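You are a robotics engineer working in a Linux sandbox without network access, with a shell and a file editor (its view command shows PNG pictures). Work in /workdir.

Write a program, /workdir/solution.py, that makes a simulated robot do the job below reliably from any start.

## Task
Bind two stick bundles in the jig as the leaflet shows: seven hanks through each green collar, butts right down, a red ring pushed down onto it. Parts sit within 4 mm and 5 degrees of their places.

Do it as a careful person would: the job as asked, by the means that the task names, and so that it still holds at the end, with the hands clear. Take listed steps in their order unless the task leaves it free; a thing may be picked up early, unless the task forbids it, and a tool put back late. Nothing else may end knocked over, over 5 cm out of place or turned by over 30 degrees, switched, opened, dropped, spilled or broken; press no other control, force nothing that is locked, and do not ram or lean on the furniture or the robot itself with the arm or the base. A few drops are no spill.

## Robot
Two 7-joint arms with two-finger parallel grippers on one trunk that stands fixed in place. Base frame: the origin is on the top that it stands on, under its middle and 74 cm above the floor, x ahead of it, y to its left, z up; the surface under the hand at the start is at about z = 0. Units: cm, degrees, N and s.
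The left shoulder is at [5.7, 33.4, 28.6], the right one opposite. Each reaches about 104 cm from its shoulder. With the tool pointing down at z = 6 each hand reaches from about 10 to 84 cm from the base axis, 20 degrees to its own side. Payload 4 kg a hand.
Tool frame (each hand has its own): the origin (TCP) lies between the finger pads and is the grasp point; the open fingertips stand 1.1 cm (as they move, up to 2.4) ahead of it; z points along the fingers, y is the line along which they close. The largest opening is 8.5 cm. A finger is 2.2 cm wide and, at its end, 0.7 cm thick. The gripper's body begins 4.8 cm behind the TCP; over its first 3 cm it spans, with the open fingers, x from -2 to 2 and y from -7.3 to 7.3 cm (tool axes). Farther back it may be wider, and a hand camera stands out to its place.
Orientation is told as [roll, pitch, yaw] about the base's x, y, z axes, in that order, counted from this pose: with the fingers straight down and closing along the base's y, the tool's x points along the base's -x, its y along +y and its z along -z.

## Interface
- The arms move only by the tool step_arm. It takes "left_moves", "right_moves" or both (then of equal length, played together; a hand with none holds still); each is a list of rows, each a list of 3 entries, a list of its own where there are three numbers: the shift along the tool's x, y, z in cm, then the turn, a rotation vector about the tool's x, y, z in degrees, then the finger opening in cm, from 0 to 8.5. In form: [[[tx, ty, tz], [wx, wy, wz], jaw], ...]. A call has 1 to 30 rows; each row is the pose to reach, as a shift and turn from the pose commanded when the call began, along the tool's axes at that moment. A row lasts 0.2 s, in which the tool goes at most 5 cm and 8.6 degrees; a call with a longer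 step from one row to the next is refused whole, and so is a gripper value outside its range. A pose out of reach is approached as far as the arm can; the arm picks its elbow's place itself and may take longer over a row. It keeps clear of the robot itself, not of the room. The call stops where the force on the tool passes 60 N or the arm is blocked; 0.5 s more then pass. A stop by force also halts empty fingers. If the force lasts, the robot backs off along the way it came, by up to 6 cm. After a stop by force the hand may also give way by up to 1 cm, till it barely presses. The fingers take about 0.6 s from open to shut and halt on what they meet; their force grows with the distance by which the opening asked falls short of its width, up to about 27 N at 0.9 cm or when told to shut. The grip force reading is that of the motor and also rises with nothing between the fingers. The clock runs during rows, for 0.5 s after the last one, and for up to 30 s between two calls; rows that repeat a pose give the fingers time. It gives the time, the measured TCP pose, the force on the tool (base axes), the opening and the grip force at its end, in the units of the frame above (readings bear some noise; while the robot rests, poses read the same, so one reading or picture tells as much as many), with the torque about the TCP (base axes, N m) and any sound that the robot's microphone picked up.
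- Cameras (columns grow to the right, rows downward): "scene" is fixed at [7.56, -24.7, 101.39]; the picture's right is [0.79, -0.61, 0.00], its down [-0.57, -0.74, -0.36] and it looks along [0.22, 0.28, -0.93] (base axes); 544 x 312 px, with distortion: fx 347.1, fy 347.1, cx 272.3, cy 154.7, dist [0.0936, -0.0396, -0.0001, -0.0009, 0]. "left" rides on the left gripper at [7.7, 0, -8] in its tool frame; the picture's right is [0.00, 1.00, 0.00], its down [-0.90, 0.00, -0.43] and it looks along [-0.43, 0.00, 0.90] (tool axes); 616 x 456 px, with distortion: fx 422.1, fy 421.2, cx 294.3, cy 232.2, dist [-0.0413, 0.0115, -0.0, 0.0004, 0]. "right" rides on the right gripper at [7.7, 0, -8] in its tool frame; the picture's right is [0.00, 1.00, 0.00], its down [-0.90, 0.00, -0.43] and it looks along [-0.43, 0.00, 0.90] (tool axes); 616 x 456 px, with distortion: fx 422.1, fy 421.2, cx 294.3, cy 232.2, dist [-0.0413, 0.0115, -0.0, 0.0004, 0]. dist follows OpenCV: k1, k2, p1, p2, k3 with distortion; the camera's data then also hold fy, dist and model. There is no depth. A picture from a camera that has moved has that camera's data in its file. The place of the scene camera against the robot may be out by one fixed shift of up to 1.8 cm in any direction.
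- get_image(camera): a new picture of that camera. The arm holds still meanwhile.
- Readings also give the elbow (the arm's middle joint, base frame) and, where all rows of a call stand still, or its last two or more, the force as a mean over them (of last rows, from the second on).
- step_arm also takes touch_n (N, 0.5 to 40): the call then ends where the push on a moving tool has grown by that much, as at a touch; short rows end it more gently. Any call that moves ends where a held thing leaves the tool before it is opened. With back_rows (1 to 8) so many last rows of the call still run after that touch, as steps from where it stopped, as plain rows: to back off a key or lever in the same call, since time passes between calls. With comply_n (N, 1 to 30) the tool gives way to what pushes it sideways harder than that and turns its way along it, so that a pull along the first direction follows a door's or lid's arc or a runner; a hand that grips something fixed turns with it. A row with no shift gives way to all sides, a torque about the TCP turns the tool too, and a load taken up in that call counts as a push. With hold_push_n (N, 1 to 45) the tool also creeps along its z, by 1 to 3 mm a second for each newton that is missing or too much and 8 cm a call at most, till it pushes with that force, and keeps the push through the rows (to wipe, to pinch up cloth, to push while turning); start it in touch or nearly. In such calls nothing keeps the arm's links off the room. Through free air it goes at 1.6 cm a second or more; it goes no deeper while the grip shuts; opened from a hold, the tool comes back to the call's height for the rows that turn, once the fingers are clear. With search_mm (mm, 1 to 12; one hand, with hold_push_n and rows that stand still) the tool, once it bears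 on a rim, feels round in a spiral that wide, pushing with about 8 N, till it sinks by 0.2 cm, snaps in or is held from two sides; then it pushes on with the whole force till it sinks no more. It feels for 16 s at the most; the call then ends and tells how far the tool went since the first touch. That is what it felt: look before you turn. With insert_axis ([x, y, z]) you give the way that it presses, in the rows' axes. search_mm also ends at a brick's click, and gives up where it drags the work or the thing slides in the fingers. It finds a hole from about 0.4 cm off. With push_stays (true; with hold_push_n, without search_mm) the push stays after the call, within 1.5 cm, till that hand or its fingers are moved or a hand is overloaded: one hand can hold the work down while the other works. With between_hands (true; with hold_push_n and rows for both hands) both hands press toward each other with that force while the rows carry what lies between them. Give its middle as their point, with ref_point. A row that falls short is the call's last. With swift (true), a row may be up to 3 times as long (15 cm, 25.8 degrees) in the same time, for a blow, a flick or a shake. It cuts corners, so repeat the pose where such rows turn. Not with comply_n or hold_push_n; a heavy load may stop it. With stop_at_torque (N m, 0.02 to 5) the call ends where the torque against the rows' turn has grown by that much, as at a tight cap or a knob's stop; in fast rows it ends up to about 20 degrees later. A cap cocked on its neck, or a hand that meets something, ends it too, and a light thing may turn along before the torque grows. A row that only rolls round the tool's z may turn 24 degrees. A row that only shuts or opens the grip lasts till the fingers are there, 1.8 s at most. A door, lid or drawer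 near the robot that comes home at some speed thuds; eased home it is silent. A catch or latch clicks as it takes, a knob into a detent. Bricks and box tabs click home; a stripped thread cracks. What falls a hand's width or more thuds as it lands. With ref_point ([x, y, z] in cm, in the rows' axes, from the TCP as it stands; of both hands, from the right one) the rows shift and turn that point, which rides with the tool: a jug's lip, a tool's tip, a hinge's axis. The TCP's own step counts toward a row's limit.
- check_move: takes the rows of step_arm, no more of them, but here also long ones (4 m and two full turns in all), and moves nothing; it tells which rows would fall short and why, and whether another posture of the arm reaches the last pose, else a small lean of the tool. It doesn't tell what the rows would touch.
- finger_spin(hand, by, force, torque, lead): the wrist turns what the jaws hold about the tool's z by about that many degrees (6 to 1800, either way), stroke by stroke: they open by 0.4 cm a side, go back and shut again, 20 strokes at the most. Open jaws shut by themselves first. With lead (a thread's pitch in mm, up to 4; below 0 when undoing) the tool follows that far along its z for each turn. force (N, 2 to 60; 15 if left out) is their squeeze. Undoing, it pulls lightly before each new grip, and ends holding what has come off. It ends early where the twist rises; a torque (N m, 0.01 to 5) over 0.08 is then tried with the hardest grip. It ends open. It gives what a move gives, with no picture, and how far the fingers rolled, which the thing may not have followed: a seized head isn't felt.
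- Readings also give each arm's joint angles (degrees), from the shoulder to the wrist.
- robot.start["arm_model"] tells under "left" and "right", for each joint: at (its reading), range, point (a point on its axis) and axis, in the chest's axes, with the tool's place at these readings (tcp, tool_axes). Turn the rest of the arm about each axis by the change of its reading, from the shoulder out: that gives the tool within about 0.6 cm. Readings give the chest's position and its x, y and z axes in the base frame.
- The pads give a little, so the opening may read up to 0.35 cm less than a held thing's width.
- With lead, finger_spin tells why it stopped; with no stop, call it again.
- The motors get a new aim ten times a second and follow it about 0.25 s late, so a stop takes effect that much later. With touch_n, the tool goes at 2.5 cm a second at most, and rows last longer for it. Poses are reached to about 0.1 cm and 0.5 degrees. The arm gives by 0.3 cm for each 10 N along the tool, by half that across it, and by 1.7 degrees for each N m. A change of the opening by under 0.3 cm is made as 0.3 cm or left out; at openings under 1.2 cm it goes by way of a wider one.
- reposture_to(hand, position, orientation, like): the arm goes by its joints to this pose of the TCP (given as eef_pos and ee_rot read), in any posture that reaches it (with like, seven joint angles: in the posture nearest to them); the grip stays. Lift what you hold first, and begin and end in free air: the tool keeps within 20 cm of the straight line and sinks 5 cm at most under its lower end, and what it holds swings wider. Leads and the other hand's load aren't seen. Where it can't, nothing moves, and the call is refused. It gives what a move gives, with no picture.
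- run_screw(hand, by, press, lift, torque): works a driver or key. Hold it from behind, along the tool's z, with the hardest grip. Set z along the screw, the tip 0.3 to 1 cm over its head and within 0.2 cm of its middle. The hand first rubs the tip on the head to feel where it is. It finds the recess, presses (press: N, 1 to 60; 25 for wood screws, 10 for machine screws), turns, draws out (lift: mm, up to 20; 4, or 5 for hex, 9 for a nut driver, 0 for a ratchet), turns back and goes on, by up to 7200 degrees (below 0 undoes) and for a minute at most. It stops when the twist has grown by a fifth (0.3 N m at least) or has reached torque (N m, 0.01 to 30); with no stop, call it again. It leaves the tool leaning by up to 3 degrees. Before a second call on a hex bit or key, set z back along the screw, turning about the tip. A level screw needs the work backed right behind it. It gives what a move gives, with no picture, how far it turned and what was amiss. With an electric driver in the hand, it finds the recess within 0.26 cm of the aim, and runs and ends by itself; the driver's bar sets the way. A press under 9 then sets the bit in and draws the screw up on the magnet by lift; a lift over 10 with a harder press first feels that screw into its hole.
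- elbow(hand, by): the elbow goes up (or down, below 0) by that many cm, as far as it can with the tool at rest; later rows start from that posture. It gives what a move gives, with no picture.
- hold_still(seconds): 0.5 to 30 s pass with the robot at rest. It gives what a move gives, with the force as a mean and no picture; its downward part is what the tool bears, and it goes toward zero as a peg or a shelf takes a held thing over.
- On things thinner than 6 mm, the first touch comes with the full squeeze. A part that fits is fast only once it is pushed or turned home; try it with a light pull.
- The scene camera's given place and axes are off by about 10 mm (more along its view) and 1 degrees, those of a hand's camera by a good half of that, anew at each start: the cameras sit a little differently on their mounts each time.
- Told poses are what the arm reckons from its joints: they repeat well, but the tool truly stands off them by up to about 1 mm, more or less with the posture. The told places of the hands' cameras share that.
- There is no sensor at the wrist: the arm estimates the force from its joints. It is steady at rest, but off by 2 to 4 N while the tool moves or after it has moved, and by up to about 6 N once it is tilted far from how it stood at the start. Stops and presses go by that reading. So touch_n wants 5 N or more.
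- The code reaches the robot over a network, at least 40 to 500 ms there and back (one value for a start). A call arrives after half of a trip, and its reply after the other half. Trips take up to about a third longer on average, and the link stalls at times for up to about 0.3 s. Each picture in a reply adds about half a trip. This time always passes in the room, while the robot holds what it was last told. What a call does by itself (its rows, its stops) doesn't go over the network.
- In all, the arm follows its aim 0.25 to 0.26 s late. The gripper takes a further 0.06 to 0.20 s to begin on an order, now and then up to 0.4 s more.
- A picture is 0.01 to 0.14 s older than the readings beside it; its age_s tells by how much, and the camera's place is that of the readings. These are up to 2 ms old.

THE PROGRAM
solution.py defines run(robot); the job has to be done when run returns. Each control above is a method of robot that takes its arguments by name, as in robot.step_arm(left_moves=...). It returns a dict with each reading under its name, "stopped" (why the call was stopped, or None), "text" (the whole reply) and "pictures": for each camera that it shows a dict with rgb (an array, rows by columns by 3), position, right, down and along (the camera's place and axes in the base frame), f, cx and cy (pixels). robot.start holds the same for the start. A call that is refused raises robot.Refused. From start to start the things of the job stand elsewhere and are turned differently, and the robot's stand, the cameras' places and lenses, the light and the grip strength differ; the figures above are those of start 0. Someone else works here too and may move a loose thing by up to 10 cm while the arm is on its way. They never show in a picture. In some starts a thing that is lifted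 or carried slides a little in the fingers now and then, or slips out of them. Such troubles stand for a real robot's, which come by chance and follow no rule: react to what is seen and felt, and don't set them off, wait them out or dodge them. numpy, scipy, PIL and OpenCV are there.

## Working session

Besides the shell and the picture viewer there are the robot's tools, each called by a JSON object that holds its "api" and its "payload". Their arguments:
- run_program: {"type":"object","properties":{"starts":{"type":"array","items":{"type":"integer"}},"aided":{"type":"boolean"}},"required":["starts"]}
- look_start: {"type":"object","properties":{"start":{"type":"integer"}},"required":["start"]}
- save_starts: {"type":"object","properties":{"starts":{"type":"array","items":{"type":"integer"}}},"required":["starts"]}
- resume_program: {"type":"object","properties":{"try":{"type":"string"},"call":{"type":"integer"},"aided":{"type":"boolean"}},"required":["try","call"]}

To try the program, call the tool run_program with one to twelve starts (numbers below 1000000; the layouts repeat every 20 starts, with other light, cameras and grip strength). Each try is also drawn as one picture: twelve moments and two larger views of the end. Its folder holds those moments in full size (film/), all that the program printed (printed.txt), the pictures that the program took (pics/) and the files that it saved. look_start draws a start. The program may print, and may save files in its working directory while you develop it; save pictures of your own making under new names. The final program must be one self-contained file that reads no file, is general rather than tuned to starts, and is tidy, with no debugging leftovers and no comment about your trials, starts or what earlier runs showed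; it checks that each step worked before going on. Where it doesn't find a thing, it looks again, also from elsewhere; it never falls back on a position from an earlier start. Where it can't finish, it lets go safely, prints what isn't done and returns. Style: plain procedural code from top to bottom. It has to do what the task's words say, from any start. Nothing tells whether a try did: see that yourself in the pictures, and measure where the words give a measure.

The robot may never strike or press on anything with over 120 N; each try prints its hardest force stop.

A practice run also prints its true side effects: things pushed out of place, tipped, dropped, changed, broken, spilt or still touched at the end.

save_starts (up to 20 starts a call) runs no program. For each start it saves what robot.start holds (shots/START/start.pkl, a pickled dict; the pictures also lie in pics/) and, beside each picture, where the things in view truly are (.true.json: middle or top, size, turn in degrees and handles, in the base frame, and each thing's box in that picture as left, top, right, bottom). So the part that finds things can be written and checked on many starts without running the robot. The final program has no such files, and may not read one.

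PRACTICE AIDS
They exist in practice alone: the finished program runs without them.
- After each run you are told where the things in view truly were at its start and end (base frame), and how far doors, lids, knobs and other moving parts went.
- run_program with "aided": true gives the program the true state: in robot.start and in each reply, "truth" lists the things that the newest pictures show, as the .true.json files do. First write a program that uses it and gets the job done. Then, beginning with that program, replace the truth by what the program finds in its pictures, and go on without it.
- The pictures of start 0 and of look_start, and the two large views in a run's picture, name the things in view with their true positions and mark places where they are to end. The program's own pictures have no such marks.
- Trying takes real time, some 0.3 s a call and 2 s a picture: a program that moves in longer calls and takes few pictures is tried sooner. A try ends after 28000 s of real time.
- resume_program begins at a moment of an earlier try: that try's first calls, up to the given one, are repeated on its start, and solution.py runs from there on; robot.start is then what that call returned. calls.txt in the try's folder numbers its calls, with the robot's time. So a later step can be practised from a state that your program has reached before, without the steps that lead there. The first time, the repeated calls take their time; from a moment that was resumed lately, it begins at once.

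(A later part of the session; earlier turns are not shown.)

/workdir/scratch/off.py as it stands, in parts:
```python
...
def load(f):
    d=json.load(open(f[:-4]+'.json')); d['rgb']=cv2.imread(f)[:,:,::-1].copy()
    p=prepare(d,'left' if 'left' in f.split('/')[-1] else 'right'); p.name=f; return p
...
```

```bash
cd /workdir && cat src/d_job.py src/z_dev.py; cat scratch/off.py scratch/v.py
```

```text
# ---------------------------------------------------------------- getting to know the bench

def socket(hand, z, jig=None):
    return at(bot.jig[hand] if jig is None else jig, 0, SIDE[hand] * SOCKET_Y, z)


def hole(hand, index):
    x, y = HOLES[index]
    return at(bot.rack[hand], x, SIDE[hand] * y, HOLE_FLOOR_Z)


def work_yaw(hand):
    """The yaw that turns the hand's camera toward the middle of the jig."""
    return 90 * SIDE[hand] + bot.jig[hand][2]


def views(hand, stations):
    """Pictures from stations (x, y toward the hand's own side, height, yaw to that side, pitch), one by one."""
    for x, y, height, yaw, pitch in stations:
        goal = view((x, y * SIDE[hand]), height, yaw * SIDE[hand], pitch)
        move(hand, lifted(bot.aim[hand], TRAVEL_Z), lifted(goal, TRAVEL_Z), goal)
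        yield look(hand)


OVERVIEW = [(27, 2, 55, 90, CAMERA_TILT), (27, 30, 55, 90, CAMERA_TILT), (16, 14, 52, 120, 15), (38, 14, 52, 90, 15)]


def learn_jig(hand):
    """Finds the jig and calibrates the hand's camera on it."""
    bot.mount[hand] = np.zeros(6)
    jig = next((place for place in map(find_jig, views(hand, OVERVIEW)) if place is not None), None)
    if jig is None:
        raise Mishap('the jig was not found')
    x, y = jig[0], jig[1] * SIDE[hand]
    pics = list(views(hand, [(x, y + 2, 42, 20, 20), (x + 10, y + 2, 41, 90, 18), (x - 8, y + 2, 41, 90, 18),
                             (x, y + 5, 41, 170, 5), (x, y + 9, 40, 90, 0), (x, y + 5, 22, 90, 0)]))
    bot.jig[hand] = calibrate(hand, pics, jig)
    if bot.jig[hand] is None:
        raise Mishap('the views of the jig do not agree')


def learn_rack(hand):
    near = at(bot.jig[hand], RACK_OFFSET[0], SIDE[hand] * RACK_OFFSET[1], 0) + [0, 0, bot.jig[hand][2]]
    x, y = near[0], near[1] * SIDE[hand]
    for pic in views(hand, [(x - 2, y - 2, 43, 90, 10), (x - 6, y, 48, 90, 20), (x + 5, y - 4, 48, 90, 15)]):
        bot.rack[hand] = find_rack(pic, near)
        if bot.rack[hand] is not None:
            return
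    raise Mishap('the rack was not found')


def note_bands(pic):
    """Adds the loose bands in a picture to those known, in place of older sightings of them."""
    for kind, known in bot.bands.items():
        for centre, _, quality in sorted(find_bands(pic, kind), key=lambda band: band[2]):
            on_jig = min(np.linalg.norm(centre - at(bot.jig[pic.hand], 0, y, centre[2])) for y in (-SOCKET_Y, SOCKET_Y))
            if quality > 0.55 and on_jig > 5:
                known[:] = [old for old in known if np.linalg.norm(old - centre) > 4] + [centre]


def survey(hand, kind):
    """Looks over the bench until the loose bands of a kind are found; returns the one most to the hand's side."""
    bot.bands = {name: [] for name in HEIGHT}
    for count, pic in enumerate(views(hand, OVERVIEW), 1):
        note_bands(pic)
        if count > 1 and len(bot.bands[kind]) >= sum((kind, side) not in bot.done for side in SIDE):
            break
    if not bot.bands[kind]:
        raise Mishap(f'no loose {kind} was found')
    return max(bot.bands[kind], key=lambda centre: centre[1] * SIDE[hand])


def jig_in(pic):
    """The jig's place as this very picture has it, so that the errors of the arm's posture drop out."""
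    place = refine(pic, JIG, bot.jig[pic.hand])
    return bot.jig[pic.hand] if place is None else place


# ---------------------------------------------------------------- handling bands

YAWS = np.arange(-60, 301, 15)
BAND_OPENING = 7.0


def band_grip(kind, spot, yaw, pitch):
    """The pose that has a band, resting at the spot, between the ends of the pads."""
    pose = np.array([*spot, yaw, pitch], float)
    clear = 1.3 if kind == 'collar' else 0.45
    rise = clear + 0.9 * np.cos(np.radians(pitch)) + 1.1 * abs(np.sin(np.radians(pitch)))
    return shifted(pose, rise * UP - 1.2 * tool_axes(pose)[:, 2])


def ways_to_band(hand, kind, spot, angles, height):
    """Ways to a band's spot at each (yaw, pitch), with a last stop at a height above it."""
    grips = [band_grip(kind, spot, *pair) for pair in angles]
    return [[*way, grip] for grip in grips
            for way in routes(hand, shifted(grip, (height - 5) * UP - 5 * tool_axes(grip)[:, 2]))]


def pick_band(hand, kind, spot, angles):
    """Takes the band that rests near the spot. Returns its centre in the tool's axes."""
    *way, grip = best_way(hand, spot, ways_to_band(hand, kind, spot, angles, 9))
    jaws(hand, BAND_OPENING)
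    move(hand, *way)
    seen = [centre for centre, _, quality in find_bands(look(hand), kind, spot[2])
            if quality > 0.5 and np.linalg.norm((centre - spot)[:2]) < 2.5]
    if not seen:
        raise Mishap(f'the {kind} is no longer where it was')
    grip = shifted(grip, (seen[0] - spot) * [1, 1, 0])
    move(hand, shifted(grip, 3.5 * UP))
    if not move(hand, grip, step=0.5, touch=8):
        raise Mishap(f'the fingers met something beside the {kind}')
    grasp(hand, 4.3, 5.2)
    bot.bands[kind] = [centre for centre in bot.bands[kind] if np.linalg.norm((centre - spot)[:2]) > 2]
    return in_tool(hand, seen[0])


def held_band(hand, kind, centre):
    """Measures the band in the fingers and levels it. Returns its centre in the tool's axes, and the jig's place."""
    pic = look(hand)
    seen, axis, quality = fit_band(pic, kind, in_base(hand, centre), UP, (0.5, 0.5, 0.5), 8)
    centre, jig, (x, _, z) = in_tool(hand, seen), jig_in(pic), axis @ measured(hand)[1]
    pitch = np.degrees(np.arctan2(x, -z))
    note('held', kind, centre, pitch - bot.aim[hand][4], quality)
    if quality < 0.45:
        raise Mishap(f'the {kind} could not be made out in the fingers')
    if abs(pitch - bot.aim[hand][4]) > 3:
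        move(hand, [*bot.aim[hand][:4], pitch])
    return centre, jig


def let_go(hand):
    """Opens the fingers and draws them back from a band."""
    jaws(hand, BAND_OPENING)
    move(hand, shifted(bot.aim[hand], 2 * UP - 5 * tool_axes(bot.aim[hand])[:, 2]))


def set_band(hand, kind, centre, spot_on):
    """Sets the held band down on the spot that spot_on gives for the jig's place."""
    spot = spot_on(bot.jig[hand])
    angles = product(SIDE[hand] * YAWS, [bot.aim[hand][4]])
    move(hand, *best_way(hand, spot, ways_to_band(hand, kind, spot, angles, 11))[:-1])
    for _ in range(3):
        hover = bot.aim[hand]
        centre, jig = held_band(hand, kind, centre)
        rest = spot_on(jig) + UP * HEIGHT[kind] / 2
        move(hand, steered(hand, centre, rest + 3.0 * UP))
        move(hand, steered(hand, centre, rest + 1.4 * UP), step=0.5, touch=6)
        move(hand, steered(hand, centre, rest - 0.6 * UP), step=0.12, touch=6)
        note('set', kind, in_base(hand, centre) - rest, bot.now['stopped'] is not None)
        if in_base(hand, centre)[2] < rest[2] + 0.4:
            let_go(hand)
            return
        move(hand, lifted(bot.aim[hand], hover[2]), hover)
    raise Mishap(f'the {kind} would not go down to its place')


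def loose_band(hand, kind):
    """Finds and takes a band from the bench."""
    spot = survey(hand, kind) * [1, 1, 0]
    return pick_band(hand, kind, spot, product(SIDE[hand] * YAWS, (0, -15, 15, -30, 30, -45, 45)))


# ---------------------------------------------------------------- step 1: the collars

def collar_error(hand):
    """How far the collar in the hand's socket is off its middle, or None if there is none."""
    pic = next(views(hand, [(socket(hand, 0)[0], socket(hand, 0)[1] * SIDE[hand], 21, 90, 10)]))
    shown = COLLAR_TOP_Z - RIM_Z
    middle = socket(hand, COLLAR_TOP_Z - shown / 2, jig_in(pic))
    centre, _, quality = fit_band(pic, 'collar', middle, UP, (0.5, 0.5, 0), height=shown)
    note('collar', centre - middle, quality)
    return centre - middle if quality > 0.45 else None


def seat_collar(hand):
    error = collar_error(hand) if bot.retry else None
    for _ in range(3):
        if error is None:
            centre = loose_band(hand, 'collar')
        else:
            centre = pick_band(hand, 'collar', socket(hand, LEDGE_Z), [(work_yaw(hand), 0)])
        set_band(hand, 'collar', centre, lambda jig: socket(hand, LEDGE_Z, jig))
        error = collar_error(hand)
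        if error is not None and np.linalg.norm(error) < 0.15:
            return
    raise Mishap('the collar does not sit in the middle of its socket')


# ---------------------------------------------------------------- steps 2 and 3: the hanks

CELLS = (None, 90, 30, -30, 150, 210, 270)
HANK_GRIP_Z = 25.2
RELEASE_Z = BUNDLE_TOP_Z + 2.6


def around(hand, jig, bearing, radius):
    """A spot round the hand's socket; bearing 90 is toward the middle of the jig."""
    turn = np.radians(bearing)
    return at(jig, radius * np.cos(turn), SIDE[hand] * (SOCKET_Y - radius * np.sin(turn)), 0)


def take_hank(hand):
    """Draws the nearest hank from the rack and brings it before the socket."""
    jig, spot = bot.jig[hand], hole(hand, bot.holes[hand][0]) * [1, 1, 0]
    jaws(hand, 4.2)
    move(hand, lifted(bot.aim[hand], 30), [*spot + 30 * UP, work_yaw(hand), 0])
    if not move(hand, spot + HANK_GRIP_Z * UP, step=0.6, touch=7):
        raise Mishap('the fingers met something beside a hank')
    bot.holes[hand].pop(0)
    grasp(hand, 0.7, 1.5)
    move(hand, spot + 33 * UP, step=2)
    move(hand, at(jig, 2, SIDE[hand] * 15, 33), at(jig, -7.5, SIDE[hand] * 11, 33), around(hand, jig, 180, 7.5) + 33 * UP, step=3)


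def held_hank(hand):
    """Measures the hank in the fingers and sets it upright. Returns its butt in the tool's axes, and the jig's place."""
    for _ in range(3):
        pic = look(hand)
        butt, down, clarity = fit_hank(pic, *measured(hand), HANK_GRIP_Z - HOLE_FLOOR_Z)
        if clarity > 3:
            x, _, z = down @ measured(hand)[1]
            butt, pitch = in_tool(hand, butt), -np.degrees(np.arctan2(x, z))
            if abs(pitch - bot.aim[hand][4]) > 1:
                move(hand, [*bot.aim[hand][:4], pitch])
            return butt, jig_in(pic)
        move(hand, shifted(bot.aim[hand], [-1.5, -1.5 * SIDE[hand], 0]))
    raise Mishap('the hank could not be made out in the fingers')


def set_hank(hand, bearing):
    """Brings the held hank round the bundle, feeds it into its cell and lets it down."""
    radius = 0 if bearing is None else CELL_PITCH
    bearing = 180 if bearing is None else 180 - (180 - bearing + 180) % 360 + 180
    for nudge in ((0, 0), (0, 0), (0, 0.15), (0, -0.15), (0.15, 0), (-0.15, 0)):
        stand = bot.aim[hand]
        butt, jig = held_hank(hand)
        cell = around(hand, jig, bearing, radius) + [*nudge, 0]
        spots = [around(hand, jig, b, 4.8) for b in np.linspace(180, bearing, int(abs(bearing - 180)) // 30 + 1)]
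        way = [steered(hand, butt, spot + (COLLAR_TOP_Z + 1.1) * UP) for spot in spots + [cell]]
        move(hand, *way, step=1.6)
        move(hand, steered(hand, butt, cell + (COLLAR_TOP_Z + 0.4) * UP), step=0.5)
        low = steered(hand, butt, cell)
        low[2] = RELEASE_Z + 1.1 * abs(np.sin(np.radians(low[4])))
        entered = move(hand, low, step=0.13, touch=6)
        note('hank in', hand, bearing, butt, in_base(hand, butt) - cell, entered, bot.now[hand + '_force'])
        if entered:
            jaws(hand, 2.2)
            if jaws(hand, 0) < 0.3:
                move(hand, lifted(bot.aim[hand], 31))
                return
            bot.held[hand] = width(hand)
            note('hank stayed up', width(hand))
        move(hand, *way[::-1], stand, step=1.6)
    raise Mishap('a hank would not go into its cell')


def add_hank(hand):
    if not bot.held[hand]:
        if not bot.holes[hand]:
            raise Mishap('the rack is empty')
        take_hank(hand)
    set_hank(hand, CELLS[bot.cells[hand]])
    bot.cells[hand] += 1


# ---------------------------------------------------------------- step 4: the rings

SIDE_PITCH = 62


def gather_tips(hand):
    """Presses the tips of the bundle together from three sides."""
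    for turn in (-60, 60, 0):
        jaws(hand, 7.5)
        move(hand, lifted(bot.aim[hand], 30), [*socket(hand, 30), work_yaw(hand) + turn, 0])
        if not move(hand, socket(hand, BUNDLE_TOP_Z - 1), step=0.6, touch=7):
            raise Mishap('the fingers met something beside the bundle')
        jaws(hand, 4.6)
        note('gather', jaws(hand, 3.4), bot.now[hand + '_finger_force'])
    jaws(hand, 7.5)
    move(hand, socket(hand, 31))
    look(hand)


def ring_sits(hand):
    pic = look(hand)
    seat = socket(hand, COLLAR_TOP_Z + HEIGHT['ring'] / 2, jig_in(pic))
    centre, axis, quality = fit_band(pic, 'ring', seat, UP, (0.1, 0.1, 1), 2)
    note('ring', centre - seat, axis, quality)
    return quality > 0.3 and np.linalg.norm(centre - seat) < 0.35


def fit_ring(hand):
    """Takes a ring from the side, by way of the rack's top, and pushes it down the bundle onto the collar."""
    gather_tips(hand)
    shelf = at(bot.rack[hand], 0, -6.5 * SIDE[hand], RACK_Z)
    set_band(hand, 'ring', loose_band(hand, 'ring'), lambda jig: shelf)
    angles = [(work_yaw(hand) - SIDE[hand] * turn, SIDE_PITCH) for turn in (0, 10, 20, 30)]
    centre = pick_band(hand, 'ring', shelf, angles)
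    ways = [routes(hand, band_grip('ring', socket(hand, BUNDLE_TOP_Z + 1.5), *pair))[1]
            + [band_grip('ring', socket(hand, COLLAR_TOP_Z), *pair)] for pair in angles]
    move(hand, *best_way(hand, socket(hand, COLLAR_TOP_Z), ways)[:-1])
    half = HEIGHT['ring'] / 2
    centre, jig = held_band(hand, 'ring', centre)
    move(hand, steered(hand, centre, socket(hand, BUNDLE_TOP_Z + half + 0.4, jig)))
    for z, step, touch in ((BUNDLE_TOP_Z - 3, 0.15, 6), (COLLAR_TOP_Z + 1, 0.7, 12), (COLLAR_TOP_Z - 0.8, 0.1, 10)):
        free = move(hand, steered(hand, centre, socket(hand, z + half, jig)), step=step, touch=touch)
        note('ring down', in_base(hand, centre) - socket(hand, half, jig), free, bot.now[hand + '_force'])
        look(hand)
        if not free:
            break
    if in_base(hand, centre)[2] > COLLAR_TOP_Z + half + 0.4:
        raise Mishap('the ring would not go down the bundle')
    jaws(hand, BAND_OPENING)
    move(hand, shifted(bot.aim[hand], UP * 0.5 - 9 * tool_axes(bot.aim[hand])[:, 2]))
    if not ring_sits(hand):
        raise Mishap('the ring does not rest on the collar')


# ---------------------------------------------------------------- the job

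def attempt(step, hand, tries=4):
    take_turn(hand)
    for count in range(tries):
        bot.retry = count > 0
        try:
            return step(hand)
        except Mishap as mishap:
            note('MISHAP', step.__name__, hand, bot.now['clock'], mishap)
            if count == tries - 1 or bot.held[hand] or step is add_hank or step is fit_ring:
                raise


def run(robot):
    bot.robot, bot.now, bot.working, bot.done = robot, robot.start, None, set()
    bot.aim, bot.sent, bot.jaw, bot.mount, bot.jig, bot.rack = {}, {}, {}, {}, {}, {}
    bot.held, bot.cells = dict.fromkeys(SIDE, 0), dict.fromkeys(SIDE, 0)
    bot.holes = {hand: list(range(len(HOLES))) for hand in SIDE}
    bot.bands = {kind: [] for kind in HEIGHT}
    for hand in SIDE:
        _, pitch, yaw = bot.now[hand + '_ee_rot']
        bot.sent[hand], bot.jaw[hand] = measured(hand), 8.5
        bot.aim[hand] = np.array([*bot.sent[hand][0], yaw, pitch])
        move(hand, lifted(bot.aim[hand], 44))
    try:
        for hand in SIDE:
            park(hand)
        for hand in SIDE:
            attempt(learn_jig, hand)
            attempt(learn_rack, hand)
        for hand in ('right', 'left'):
            attempt(seat_collar, hand)
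            bot.done.add(('collar', hand))
        for hand in ('left', 'right'):
            attempt(add_hank, hand)
        for hand in ('right', 'left'):
            for _ in range(6):
                attempt(add_hank, hand)
        for hand in ('left', 'right'):
            attempt(fit_ring, hand)
            bot.done.add(('ring', hand))
        park(bot.working)
        print('done')
    except Mishap as mishap:
        print('Not done:', mishap)


import builtins, traceback
np.set_printoptions(precision=2, suppress=True, linewidth=200)
LOG = []
def note(*a):
    LOG.append(f"{bot.now['clock']:6.1f} " + ' '.join(str(np.round(x, 2) if isinstance(x, (float, np.floating)) else x) for x in a))
class Spy:
    def __init__(self, robot): self.robot = robot; self.n = 0
    def __getattr__(self, name):
        f = getattr(self.robot, name)
        if not callable(f) or name == 'Refused': return f
        def call(**k):
            r = f(**k); self.n += 1
            if name == 'get_image':
                LOG.append(f"       #{self.n} pic {k['camera']}")
            else:
                h = k.get('hand') or ('left' if 'left_moves' in k else 'right')
                heard = [l for l in r['text'].split('\n') if l.startswith('heard')]
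                LOG.append(f"       #{self.n} {name[:4]} {h} t{r['clock']} {r[h + '_eef_pos']} {r[h + '_ee_rot']} F{r[h + '_force']} w{r[h + '_gripper_width']} q{np.round(r[h + '_joint angles']).astype(int)} {(r['stopped'] or '')[:150]} {heard or ''}")
            return r
        return call
real_run = run
def run(robot):
    try:
        real_run(Spy(robot))
    except Exception:
        LOG.append(traceback.format_exc()); print(traceback.format_exc()[-400:])
    finally:
        open('log.txt', 'w').write('\n'.join(LOG) + '\n')
import glob, json, sys, cv2, numpy as np
np.set_printoptions(precision=2, suppress=True, linewidth=200)
def note(*a): print(*[np.round(x,2) if isinstance(x,(float,np.floating)) else x for x in a])
for f in sorted(glob.glob('/workdir/src/[a-y]_*.py')): exec(compile(open(f).read(), f, 'exec'))
bot.mount={'left':np.zeros(6),'right':np.zeros(6)}
def load(f):
    d=json.load(open(f[:-4]+'.json')); d['rgb']=cv2.imread(f)[:,:,::-1].copy()
    p=prepare(d,'left' if 'left' in f.split('/')[-1] else 'right'); p.name=f; return p
def files(run,hand=''): return [f for f in sorted(glob.glob(f'/workdir/runs/{run}/pics/*{hand}.png'),key=lambda f:int(f.split('/')[-1].split('_')[0])) if '/000_' not in f]
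def overlay(p,X,sc=2,col=(0,255,0),im=None):
    if im is None: im=cv2.resize(p.shot['rgb'][:,:,::-1],None,fx=sc,fy=sc,interpolation=cv2.INTER_CUBIC)
    U=X if np.iscomplexobj(X) else project(p,np.reshape(X,(-1,3)))
    for u in np.ravel(U):
        if abs(u)<3000: cv2.circle(im,(int(((u.real+.5)*sc-.5)*16),int(((u.imag+.5)*sc-.5)*16)),14,col,-1,cv2.LINE_AA,4)
    return im
def sheet(ims,cols,out='/workdir/scratch/a.png'):
    H=max(i.shape[0] for i in ims);W=max(i.shape[1] for i in ims)
    ims=[cv2.copyMakeBorder(i,0,H-i.shape[0],0,W-i.shape[1],0) for i in ims]
    while len(ims)%cols: ims.append(np.zeros_like(ims[0]))
    cv2.imwrite(out,np.vstack([np.hstack(ims[i:i+cols]) for i in range(0,len(ims),cols)]))
import sys, cv2, numpy as np
# usage: v.py out scale cols file[:x0,y0,x1,y1] ...
out, sc, cols = sys.argv[1], float(sys.argv[2]), int(sys.argv[3])
ims=[]
for a in sys.argv[4:]:
    f,*c=a.split(':')
    im=cv2.imread(f)
    if c:
        x0,y0,x1,y1=map(int,c[0].split(',')); im=im[y0:y1,x0:x1]
    im=cv2.resize(im,None,fx=sc,fy=sc,interpolation=cv2.INTER_CUBIC)
    cv2.putText(im,f.split('/')[-1][:-4],(4,14),0,0.5,(0,255,255),1)
    ims.append(im)
H=max(i.shape[0] for i in ims);W=max(i.shape[1] for i in ims)
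ims=[cv2.copyMakeBorder(i,0,H-i.shape[0],0,W-i.shape[1],0) for i in ims]
while len(ims)%cols: ims.append(np.zeros_like(ims[0]))
cv2.imwrite(out,np.vstack([np.hstack(ims[i:i+cols]) for i in range(0,len(ims),cols)]))
```

```bash
cd /workdir && ls runs runs/011_start3 runs/011_start3/pics | head -120; grep -v '^ *#' runs/011_start3/log.txt | cut -c1-220
```

```text
runs:
002_start1
003_start1
004_start1
005_start1
006_start1
007_start1
008_start0
008_start2
008_start6
008_start9
009_start11
009_start12
009_start13
009_start17
009_start18
009_start3
009_start4
009_start5
010_start3
011_start3

runs/011_start3:
calls.txt
film
film.png
log.txt
pics
printed.txt
solution.py

runs/011_start3/pics:
000_left.json
000_left.png
000_right.json
000_right.png
000_scene.json
000_scene.png
010_left.json
010_left.png
012_left.json
012_left.png
015_left.json
015_left.png
017_left.json
017_left.png
020_left.json
020_left.png
022_left.json
022_left.png
025_left.json
025_left.png
027_left.json
027_left.png
033_right.json
033_right.png
035_right.json
035_right.png
038_right.json
038_right.png
040_right.json
040_right.png
043_right.json
043_right.png
045_right.json
045_right.png
048_right.json
048_right.png
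050_right.json
050_right.png
053_right.json
053_right.png
055_right.json
055_right.png
059_right.json
059_right.png
065_right.json
065_right.png
074_right.json
074_right.png
080_left.json
080_left.png
082_left.json
082_left.png
086_left.json
086_left.png
092_left.json
092_left.png
101_left.json
101_left.png
104_left.json
104_left.png
110_left.json
110_left.png
118_left.json
118_left.png
122_left.json
122_left.png
127_left.json
127_left.png
136_left.json
136_left.png
138_left.json
138_left.png
141_left.json
141_left.png
147_left.json
147_left.png
155_left.json
155_left.png
163_left.json
163_left.png
180_right.json
180_right.png
187_right.json
187_right.png
194_right.json
194_right.png
200_right.json
200_right.png
  30.7 calibrate left 12 [34.57  0.92  0.09 -0.5  -0.1  -0.96 -0.85 -0.09  0.1 ] 1305 0.22
  34.1 rack 0.64 [-0. -0.  0.] 0
  34.1 refine [ 0.03 -0.04] 127 0.94
  59.1 calibrate right 11 [34.56  1.03  0.   -0.04  0.19  1.33  0.67 -0.42  0.03] 1279 0.3
  62.3 rack 0.52 [-0.  -0.1  0. ] 0
  62.3 refine [0.01 0.07] 126 0.87
  68.2 way right [ 28.38 -16.79   0.  ] 4 12.44 [ 28.23 -16.52   3.61 -60.   -15.  ] 1.94 [ 2.29 11.86  5.09 19.99  3.36  2.59 23.24 11.44]
  78.8 way right [34.56 -5.97  3.4 ] 4 17.84 [ 34.56  -5.66   7.01 -90.   -15.  ] 1.86 [ 5.04  7.63  5.6  20.23  4.44 12.42 24.75 28.41]
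  81.4 refine [0.01 0.03] 114 0.96
  81.4 held collar [0.39 0.12 1.95] -2.29 0.88
  87.6 set collar [0.02 0.03 0.23] True
  93.2 refine [0.   0.02] 104 0.68
  93.2 collar [-0.08  0.04  0.  ] 0.79
 105.7 way left [21.19 -0.37  0.  ] 4 12.4 [21.19 -0.37  3.4  90.    0.  ] 1.25 [ 4.45 17.46 10.37 19.99  3.47  2.59 26.93 11.44]
 117.5 way left [34.56  7.92  3.4 ] 4 17.8 [34.56  7.92  6.8  90.    0.  ] 1.36 [ 6.23  7.52 12.57 27.46  4.55 16.65 32.5  29.07]
 120.0 refine [-0.02 -0.02] 104 0.88
 120.0 held collar [-0.12 -0.11  2.09] -0.84 0.89
 126.3 set collar [ 0.08 -0.01  0.01] True
 131.8 refine [-0.01  0.02] 104 0.62
 131.8 collar [ 0.06 -0.18  0.  ] 0.91
 131.8 way left [34.56  7.92  3.4 ] 4 15.8 [34.56  7.92  6.8  90.09  0.  ] 1.32 [ 4.73  7.52 12.62 28.36  5.35 17.57 28.8  24.32]
 139.3 way left [34.56  7.92  3.4 ] 4 17.8 [34.56  7.92  6.8  90.    0.  ] 1.36 [ 6.5   7.52 14.11 27.46  5.35 16.65 32.5  29.07]
 141.0 refine [-0.01 -0.  ] 104 0.88
 141.0 held collar [-0.1  -0.11  1.96] -0.9 0.89
 147.4 set collar [ 0.04 -0.06  0.03] True
 152.8 refine [-0.03  0.03] 102 0.62
 152.8 collar [ 0.03 -0.2   0.  ] 0.89
 152.8 way left [34.56  7.92  3.4 ] 4 15.8 [34.56  7.92  6.8  90.09  0.  ] 1.32 [ 4.73  7.52 12.62 28.36  5.35 17.57 28.8  24.32]
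 160.3 way left [34.56  7.92  3.4 ] 4 17.8 [34.56  7.92  6.8  90.    0.  ] 1.36 [ 6.5   7.52 14.11 27.46  5.35 16.65 32.5  29.07]
 162.0 refine [-0.03 -0.03] 108 0.83
 162.0 held collar [-0.05 -0.08  1.96] -0.9 0.91
 168.2 set collar [-0.   -0.    0.03] True
 173.9 refine [-0.01  0.02] 93 0.7
 173.9 collar [ 0.   -0.15  0.  ] 0.91
 173.9 MISHAP seat_collar left 173.9 the collar does not sit in the middle of its socket
 177.4 refine [-0.05  0.05] 96 0.66
 177.4 collar [-0.   -0.15  0.  ] 0.91
 177.4 way left [34.56  7.92  3.4 ] 4 15.8 [34.56  7.92  6.8  90.09  0.  ] 1.32 [ 4.73  7.52 12.62 28.36  5.35 17.57 28.8  24.32]
 184.9 way left [34.56  7.92  3.4 ] 4 17.8 [34.56  7.92  6.8  90.    0.  ] 1.36 [ 6.5   7.52 14.11 27.46  5.35 16.65 32.5  29.07]
 186.6 refine [-0.01  0.02] 104 0.85
 186.6 held collar [-0.09 -0.11  1.96] -0.89 0.91
 193.8 set collar [ 0.01  0.1  -0.34] True
 199.3 refine [-0.03  0.01] 104 0.71
 199.3 collar [-0.01 -0.06  0.  ] 0.9
 210.8 hank [-0.   -0.16 -0.1 ] [-0.06 -0.16 -0.01] [-0.18 -0.06] [ 0.01 -0.   -0.  ] [33.71 27.28 33.96]
 210.8 refine [ 0.01 -0.05] 92 0.79
 217.5 hank in left 180 [-0.16 -0.06 24.39] [-0.03 -0.    4.43] True [-0.6, 0.1, 0.6]
 238.7 hank [0.7  0.12 0.1 ] [0.73 0.14 0.02] [ 0.   -0.08] [ 0.02 -0.    0.  ] [13.24 15.34 17.1 ]
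 239.6 refine [0.03 0.03] 96 0.77
 245.6 hank in right 180 [ 0.14 -0.08 24.42] [0.15 0.12 5.29] False [-0.3, 1.0, 0.6]
 247.5 hank [ 0.8  -0.44  0.  ] [ 0.8  -0.47  0.02] [ 0.1 -1.5] [ 0.04 -0.    0.01] [11.87 10.34 13.6 ]
 248.4 refine [0.   0.02] 91 0.76
 255.0 hank in right 180 [-0.47 -1.5  24.42] [-0.01  0.09  5.17] False [0.3, 0.6, 1.8]
 257.1 hank [ 0.7  -0.96  0.  ] [ 0.71 -0.98  0.01] [-0.08 -1.5 ] [-0.27  0.01 -0.  ] [ 2.19  3.24 15.21]
 258.2 refine [-0.    0.03] 95 0.74
 264.6 hank in right 180 [-0.98 -1.5  24.41] [0.13 0.13 5.25] False [1.3, -0.1, 1.2]
 267.0 hank [-0.1  -0.28 -0.1 ] [-0.1  -0.37 -0.01] [-0.26 -1.5 ] [ 0.2  -0.01  0.  ] [1.08 1.04 6.6 ]
 267.8 hank [-0.1  -0.44  0.  ] [-0.05 -0.51 -0.  ] [-0.28 -1.4 ] [ 0.12 -0.01  0.  ] [0.81 0.8  6.49]
 268.7 hank [-0.3   0.12 -0.1 ] [-0.35  0.08 -0.03] [-0.3  -1.32] [-0.05  0.25 -0.01] [0.85 0.88 5.31]
 269.6 MISHAP add_hank right 269.6 the hank could not be made out in the fingers
```

```bash
cd /workdir && sed -n '/#15[0-9] /,/#190 /p' runs/011_start3/log.txt | cut -c1-200 | tail -42; python3 scratch/v.py scratch/a.png 1 3 runs/011_start3/pics/163_left.png runs/011_start3/pics/180_right.png runs/011_start3/pics/187_right.png runs/011_start3/pics/194_right.png runs/011_start3/pics/200_right.png runs/011_start3/pics/101_left.png
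```

```text
       #150 step right t239.6 [26.95, -6.0, 33.01] [0.3, 1.5, -89.8] F[0.6, 0.8, 0.1] w1.04 q[ 29   5 -24  98   1  76  37]  
 239.6 refine [0.03 0.03] 96 0.77
       #151 step right t241.2 [34.56, -6.68, 31.72] [0.1, 1.4, -89.8] F[-0.6, 1.2, 0.3] w1.08 q[ 25  12 -20  92   3  76  44]  
       #152 step right t242.1 [34.62, -6.66, 30.96] [0.1, 1.4, -89.7] F[-0.7, 1.2, 0.1] w1.08 q[ 25  12 -20  93   3  74  44]  
       #153 step right t245.6 [34.69, -6.6, 29.69] [0.3, 1.5, -89.7] F[-0.3, 1.0, 0.6] w1.08 q[ 25  13 -20  95   4  72  44] stopped in row 14 (right hand): the force on the tool changed by as much as 
 245.6 hank in right 180 [ 0.14 -0.08 24.42] [0.15 0.12 5.29] False [-0.3, 1.0, 0.6]
       #154 step right t247.5 [26.88, -5.98, 32.98] [0.1, 0.1, -89.8] F[0.8, -1.0, -0.1] w1.04 q[ 30   6 -24  97   2  78  35]  
       #155 pic right
 247.5 hank [ 0.8  -0.44  0.  ] [ 0.8  -0.47  0.02] [ 0.1 -1.5] [ 0.04 -0.    0.01] [11.87 10.34 13.6 ]
       #156 step right t248.4 [26.99, -5.98, 33.02] [0.2, 2.9, -89.8] F[-0.8, 0.6, 0.3] w1.04 q[ 28   4 -24  99   0  75  38]  
 248.4 refine [0.   0.02] 91 0.76
       #157 step right t250.2 [35.99, -6.72, 31.7] [0.0, 2.8, -89.8] F[-1.1, 1.4, 1.0] w1.08 q[ 24  12 -20  91   2  75  47]  
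       #158 step right t251.1 [35.99, -6.6, 31.06] [0.1, 2.8, -89.7] F[0.7, -0.3, 1.4] w1.08 q[ 24  13 -20  92   2  74  46]  
       #159 step right t255.0 [36.1, -6.62, 29.58] [-0.1, 2.9, -89.8] F[0.3, 0.6, 1.8] w1.08 q[ 24  14 -20  94   2  71  47] stopped in row 16 (right hand): the force on the tool changed by as much as 
 255.0 hank in right 180 [-0.47 -1.5  24.42] [-0.01  0.09  5.17] False [0.3, 0.6, 1.8]
       #160 step right t257.1 [26.93, -5.98, 33.0] [0.1, 0.2, -89.8] F[-0.3, 0.6, 0.7] w1.04 q[ 30   6 -24  97   2  78  36]  
       #161 pic right
 257.1 hank [ 0.7  -0.96  0.  ] [ 0.71 -0.98  0.01] [-0.08 -1.5 ] [-0.27  0.01 -0.  ] [ 2.19  3.24 15.21]
       #162 step right t258.2 [27.0, -5.88, 33.01] [0.1, 4.1, -89.6] F[-0.8, -0.1, 1.1] w1.04 q[ 28   3 -24  99  -1  74  40]  
 258.2 refine [-0.    0.03] 95 0.74
       #163 step right t260.2 [36.04, -6.64, 31.65] [0.1, 4.1, -89.8] F[-0.5, 0.5, 0.6] w1.04 q[ 23  12 -20  92   1  74  48]  
       #164 step right t261.2 [35.93, -6.54, 31.05] [0.2, 4.1, -89.7] F[-0.4, 0.1, 0.8] w1.04 q[ 23  12 -20  93   1  73  48]  
       #165 step right t264.6 [36.06, -6.47, 29.67] [0.3, 4.2, -89.7] F[1.3, -0.1, 1.2] w1.04 q[ 23  13 -20  95   2  70  48] stopped in row 14 (right hand): the force on the tool changed by as much as
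 264.6 hank in right 180 [-0.98 -1.5  24.41] [0.13 0.13 5.25] False [1.3, -0.1, 1.2]
       #166 step right t267.0 [26.96, -5.97, 32.98] [0.0, -0.1, -89.8] F[0.2, -0.8, 0.7] w1.04 q[ 30   6 -25  97   3  78  35]  
       #167 pic right
 267.0 hank [-0.1  -0.28 -0.1 ] [-0.1  -0.37 -0.01] [-0.26 -1.5 ] [ 0.2  -0.01  0.  ] [1.08 1.04 6.6 ]
       #168 step right t267.8 [25.41, -4.45, 32.99] [0.0, 0.0, -89.7] F[0.9, 0.1, 0.2] w1.04 q[ 32   6 -26  96   3  78  31]  
       #169 pic right
 267.8 hank [-0.1  -0.44  0.  ] [-0.05 -0.51 -0.  ] [-0.28 -1.4 ] [ 0.12 -0.01  0.  ] [0.81 0.8  6.49]
       #170 step right t268.7 [23.94, -2.99, 32.97] [0.0, 0.0, -89.8] F[-0.3, 1.2, -0.8] w1.04 q[ 35   7 -28  96   3  78  27]  
       #171 pic right
 268.7 hank [-0.3   0.12 -0.1 ] [-0.35  0.08 -0.03] [-0.3  -1.32] [-0.05  0.25 -0.01] [0.85 0.88 5.31]
       #172 step right t269.6 [22.39, -1.4, 32.98] [0.0, 0.0, -89.8] F[0.6, -0.1, 1.4] w1.04 q[ 38   8 -29  94   4  78  23]  
 269.6 MISHAP add_hank right 269.6 the hank could not be made out in the fingers
```

View /workdir/scratch/a.png

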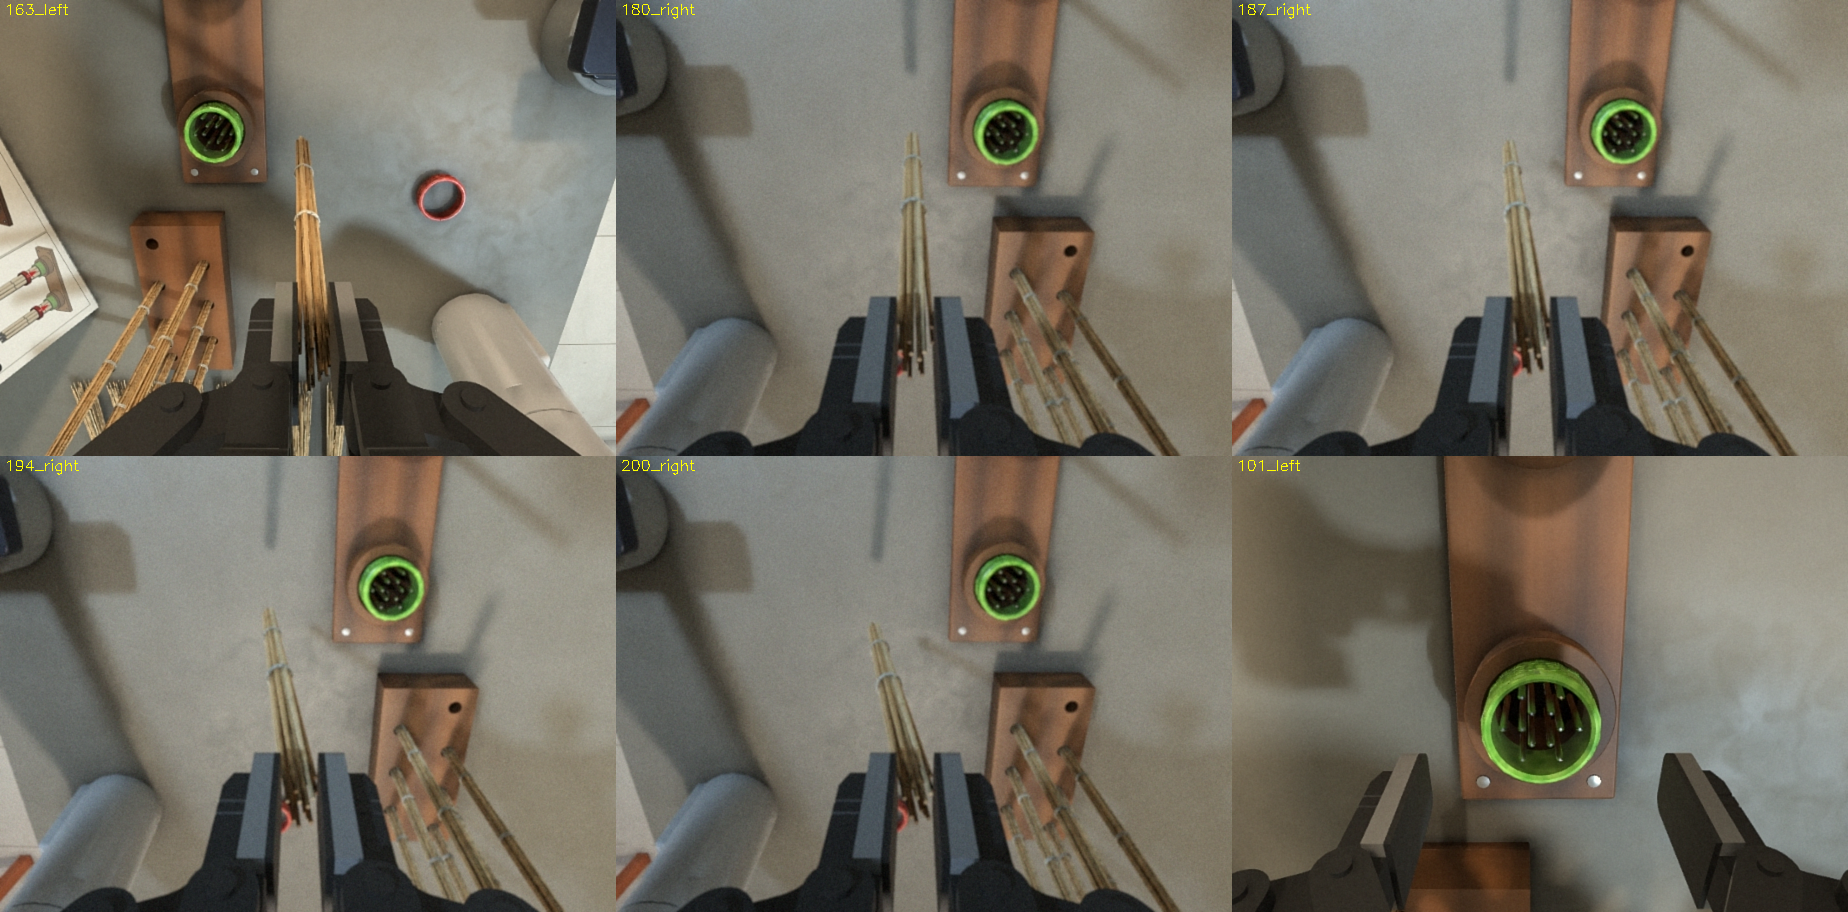

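```bash
cd /workdir && sed -n '/#12[4-9] /,/#150 /p' runs/011_start3/log.txt | cut -c1-200 | head -36; python3 - <<'E'
import json,glob
for f in sorted(glob.glob('shots/3/*.true.json')+glob.glob('shots/3/pics/*.true.json'))[:1]:
    d=json.load(open(f)); print(f)
    for t in (d if isinstance(d,list) else d.get('things',d)): print({k:v for k,v in t.items() if k!='box'})
E
```

```text
       #124 step left t195.0 [34.45, 7.95, 6.42] [-0.1, 0.1, 90.0] F[-0.7, 1.1, 0.0] w7.07 q[ 32  32 -13 118  13  31  36]  
       #125 step left t195.9 [34.4, 7.88, 13.44] [-0.3, 0.2, 90.0] F[-0.9, 0.9, -0.1] w7.07 q[ 29  24 -16 114  10  43  39]  
       #126 step left t199.3 [34.53, 8.09, 11.7] [0.2, 10.1, 89.9] F[-1.6, 1.5, -0.4] w7.04 q[ 21  24 -17 121  -3  31  56]  
       #127 pic left
 199.3 refine [-0.03  0.01] 104 0.71
 199.3 collar [-0.01 -0.06  0.  ] 0.9
       #128 step left t201.0 [34.52, 8.11, 11.74] [0.1, 10.1, 89.9] F[-1.3, 1.5, -0.1] w4.25 q[ 21  24 -17 121  -3  31  56]  
       #129 step left t203.5 [42.0, 19.42, 29.97] [0.2, 0.2, 90.0] F[-0.4, 1.7, 0.5] w4.25 q[ 10  12 -13  95   3  74  67]  
       #130 step left t206.0 [42.01, 19.36, 25.18] [0.2, 0.2, 90.0] F[-0.6, 0.0, 0.6] w4.25 q[ 10  14 -13 101   3  65  66]  
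       #131 step left t207.1 [42.02, 19.36, 25.17] [0.1, 0.2, 90.0] F[-0.7, 0.0, 0.8] w1.04 q[ 10  14 -13 101   3  65  66]  
       #132 step left t208.5 [42.0, 19.35, 33.0] [0.1, 0.2, 90.0] F[-1.1, 0.7, -0.4] w1.04 q[  9  11 -14  90   2  79  67]  
       #133 step left t210.8 [26.92, 7.88, 33.01] [0.1, 0.1, 89.9] F[-0.9, 0.7, 1.7] w1.04 q[ 25   4 -26  99   2  78  38]  
       #134 pic left
 210.8 hank [-0.   -0.16 -0.1 ] [-0.06 -0.16 -0.01] [-0.18 -0.06] [ 0.01 -0.   -0.  ] [33.71 27.28 33.96]
 210.8 refine [ 0.01 -0.05] 92 0.79
       #135 step left t212.6 [34.66, 7.8, 31.7] [-0.1, 0.1, 90.0] F[-1.1, 1.6, -0.1] w1.04 q[ 22  12 -24  93   5  77  44]  
       #136 step left t213.5 [34.46, 7.74, 30.95] [-0.2, 0.1, 89.9] F[-1.2, 0.7, 0.3] w1.04 q[ 22  12 -24  94   5  75  43]  
       #137 step left t217.5 [34.44, 7.75, 28.82] [-0.1, 0.1, 89.9] F[-0.6, 0.1, 0.6] w1.04 q[ 22  13 -24  97   5  71  43]  
 217.5 hank in left 180 [-0.16 -0.06 24.39] [-0.03 -0.    4.43] True [-0.6, 0.1, 0.6]
       #138 step left t218.4 [34.44, 7.75, 28.83] [-0.2, 0.1, 89.9] F[-0.6, 0.1, 0.6] w2.23 q[ 22  13 -24  97   5  71  43]  
       #139 step left t219.6 [34.44, 7.75, 28.82] [-0.2, 0.1, 89.9] F[-0.5, 0.0, 0.7] w0.0 q[ 22  13 -24  97   5  71  43]  
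       #140 step left t220.5 [34.43, 7.75, 31.02] [-0.2, 0.1, 90.0] F[-0.4, 1.8, 0.3] w0.0 q[ 22  12 -24  94   5  75  43]  
       #141 step left t221.8 [34.39, 7.82, 44.02] [-0.2, 0.2, 89.9] F[-0.2, 0.1, 0.4] w0.0 q[ 23  11 -24  71   4  99  44]  
       #142 repo left t225.7 [37.94, 42.03, 43.97] [0.0, -0.2, 89.8] F[0.4, 0.9, -0.4] w0.0 q[-17   3  -1  79   0  98 106]  
       #143 step right t226.8 [37.98, -42.0, 44.03] [0.2, 0.0, -89.8] F[-0.1, 0.4, 1.9] w4.19 q[-10   3   6  80   0  98 107]  
       #144 step right t229.9 [42.04, -17.58, 30.06] [0.2, 0.1, -89.8] F[-1.0, 0.3, 0.4] w4.19 q[ 14  13 -11  94   3  74  64]  
       #145 step right t232.4 [42.02, -17.53, 25.25] [0.1, 0.0, -89.8] F[0.1, -0.3, 0.4] w4.19 q[ 14  15 -11 100   3  65  64]  
       #146 step right t234.8 [42.02, -17.53, 25.26] [0.1, 0.1, -89.8] F[-0.1, -0.2, 0.4] w1.04 q[ 14  15 -11 100   3  65  64]  
       #147 step right t236.2 [41.98, -17.46, 33.08] [0.2, 0.1, -89.8] F[0.6, 0.8, -0.6] w1.04 q[ 14  12 -12  89   2  79  64]  
       #148 step right t238.7 [26.95, -5.97, 33.01] [0.1, 0.1, -89.8] F[1.4, 0.2, 0.9] w1.04 q[ 30   6 -24  97   2  78  35]  
       #149 pic right
 238.7 hank [0.7  0.12 0.1 ] [0.73 0.14 0.02] [ 0.   -0.08] [ 0.02 -0.    0.  ] [13.24 15.34 17.1 ]
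       #150 step right t239.6 [26.95, -6.0, 33.01] [0.3, 1.5, -89.8] F[0.6, 0.8, 0.1] w1.04 q[ 29   5 -24  98   1  76  37]  
shots/3/pics/000_left.true.json
{'name': 'palm stick hank', 'centre': [42.6, 34.5, 13.3], 'size': [1.2, 1.2, 25.0], 'yaw': -90.0, 'tilt': 3, 'foot_top_z': [0.8, 25.8]}
{'name': 'palm stick hank', 'centre': [42.6, 29.5, 13.3], 'size': [1.2, 1.2, 25.0], 'yaw': -90.0, 'tilt': 3, 'foot_top_z': [0.8, 25.8]}
{'name': 'palm stick hank', 'centre': [42.6, 24.5, 13.3], 'size': [1.2, 1.2, 25.0], 'yaw': -90.0, 'tilt': 3, 'foot_top_z': [0.8, 25.8]}
{'name': 'palm stick hank', 'centre': [42.6, 19.5, 13.3], 'size': [1.2, 1.2, 25.0], 'yaw': -90.0, 'tilt': 3, 'foot_top_z': [0.8, 25.8]}
{'name': 'palm stick hank', 'centre': [37.6, 32.0, 13.3], 'size': [1.2, 1.2, 25.0], 'yaw': -90.0, 'tilt': 3, 'foot_top_z': [0.8, 25.8]}
{'name': 'palm stick hank', 'centre': [37.6, 27.0, 13.3], 'size': [1.2, 1.2, 25.0], 'yaw': -90.0, 'tilt': 3, 'foot_top_z': [0.8, 25.8]}
{'name': 'palm stick hank', 'centre': [37.6, 22.0, 13.3], 'size': [1.2, 1.2, 25.0], 'yaw': -90.0, 'tilt': 3, 'foot_top_z': [0.8, 25.8]}
{'name': 'green raffia collar', 'centre': [21.2, -0.3, 1.4], 'size': [4.7, 4.7, 2.8], 'yaw': -89.0, 'tilt': 0, 'foot_top_z': [0.0, 2.8]}
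{'name': 'red raffia ring', 'centre': [12.2, 15.9, 0.8], 'size': [4.7, 4.7, 1.6], 'yaw': 55.0, 'tilt': 0, 'foot_top_z': [0.0, 1.6]}
{'name': 'palm stick hank', 'centre': [42.6, -17.5, 13.3], 'size': [1.2, 1.2, 25.0], 'yaw': -90.0, 'tilt': 3, 'foot_top_z': [0.8, 25.8]}
{'name': 'palm stick hank', 'centre': [42.6, -22.5, 13.3], 'size': [1.2, 1.2, 25.0], 'yaw': -90.0, 'tilt': 3, 'foot_top_z': [0.8, 25.8]}
{'name': 'palm stick hank', 'centre': [42.6, -27.5, 13.3], 'size': [1.2, 1.2, 25.0], 'yaw': -90.0, 'tilt': 3, 'foot_top_z': [0.8, 25.8]}
{'name': 'palm stick hank', 'centre': [42.6, -32.5, 13.3], 'size': [1.2, 1.2, 25.0], 'yaw': -90.0, 'tilt': 3, 'foot_top_z': [0.8, 25.8]}
{'name': 'palm stick hank', 'centre': [37.6, -20.0, 13.3], 'size': [1.2, 1.2, 25.0], 'yaw': -90.0, 'tilt': 3, 'foot_top_z': [0.8, 25.8]}
{'name': 'palm stick hank', 'centre': [37.6, -25.0, 13.3], 'size': [1.2, 1.2, 25.0], 'yaw': -90.0, 'tilt': 3, 'foot_top_z': [0.8, 25.8]}
{'name': 'palm stick hank', 'centre': [37.6, -30.0, 13.3], 'size': [1.2, 1.2, 25.0], 'yaw': -90.0, 'tilt': 3, 'foot_top_z': [0.8, 25.8]}
```

```bash
cd /workdir && python3 scratch/v.py scratch/a.png 1.5 2 runs/011_start3/pics/050_right.png runs/011_start3/pics/027_left.png runs/011_start3/pics/055_right.png runs/011_start3/pics/059_right.png
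```

```text
(no output)
```

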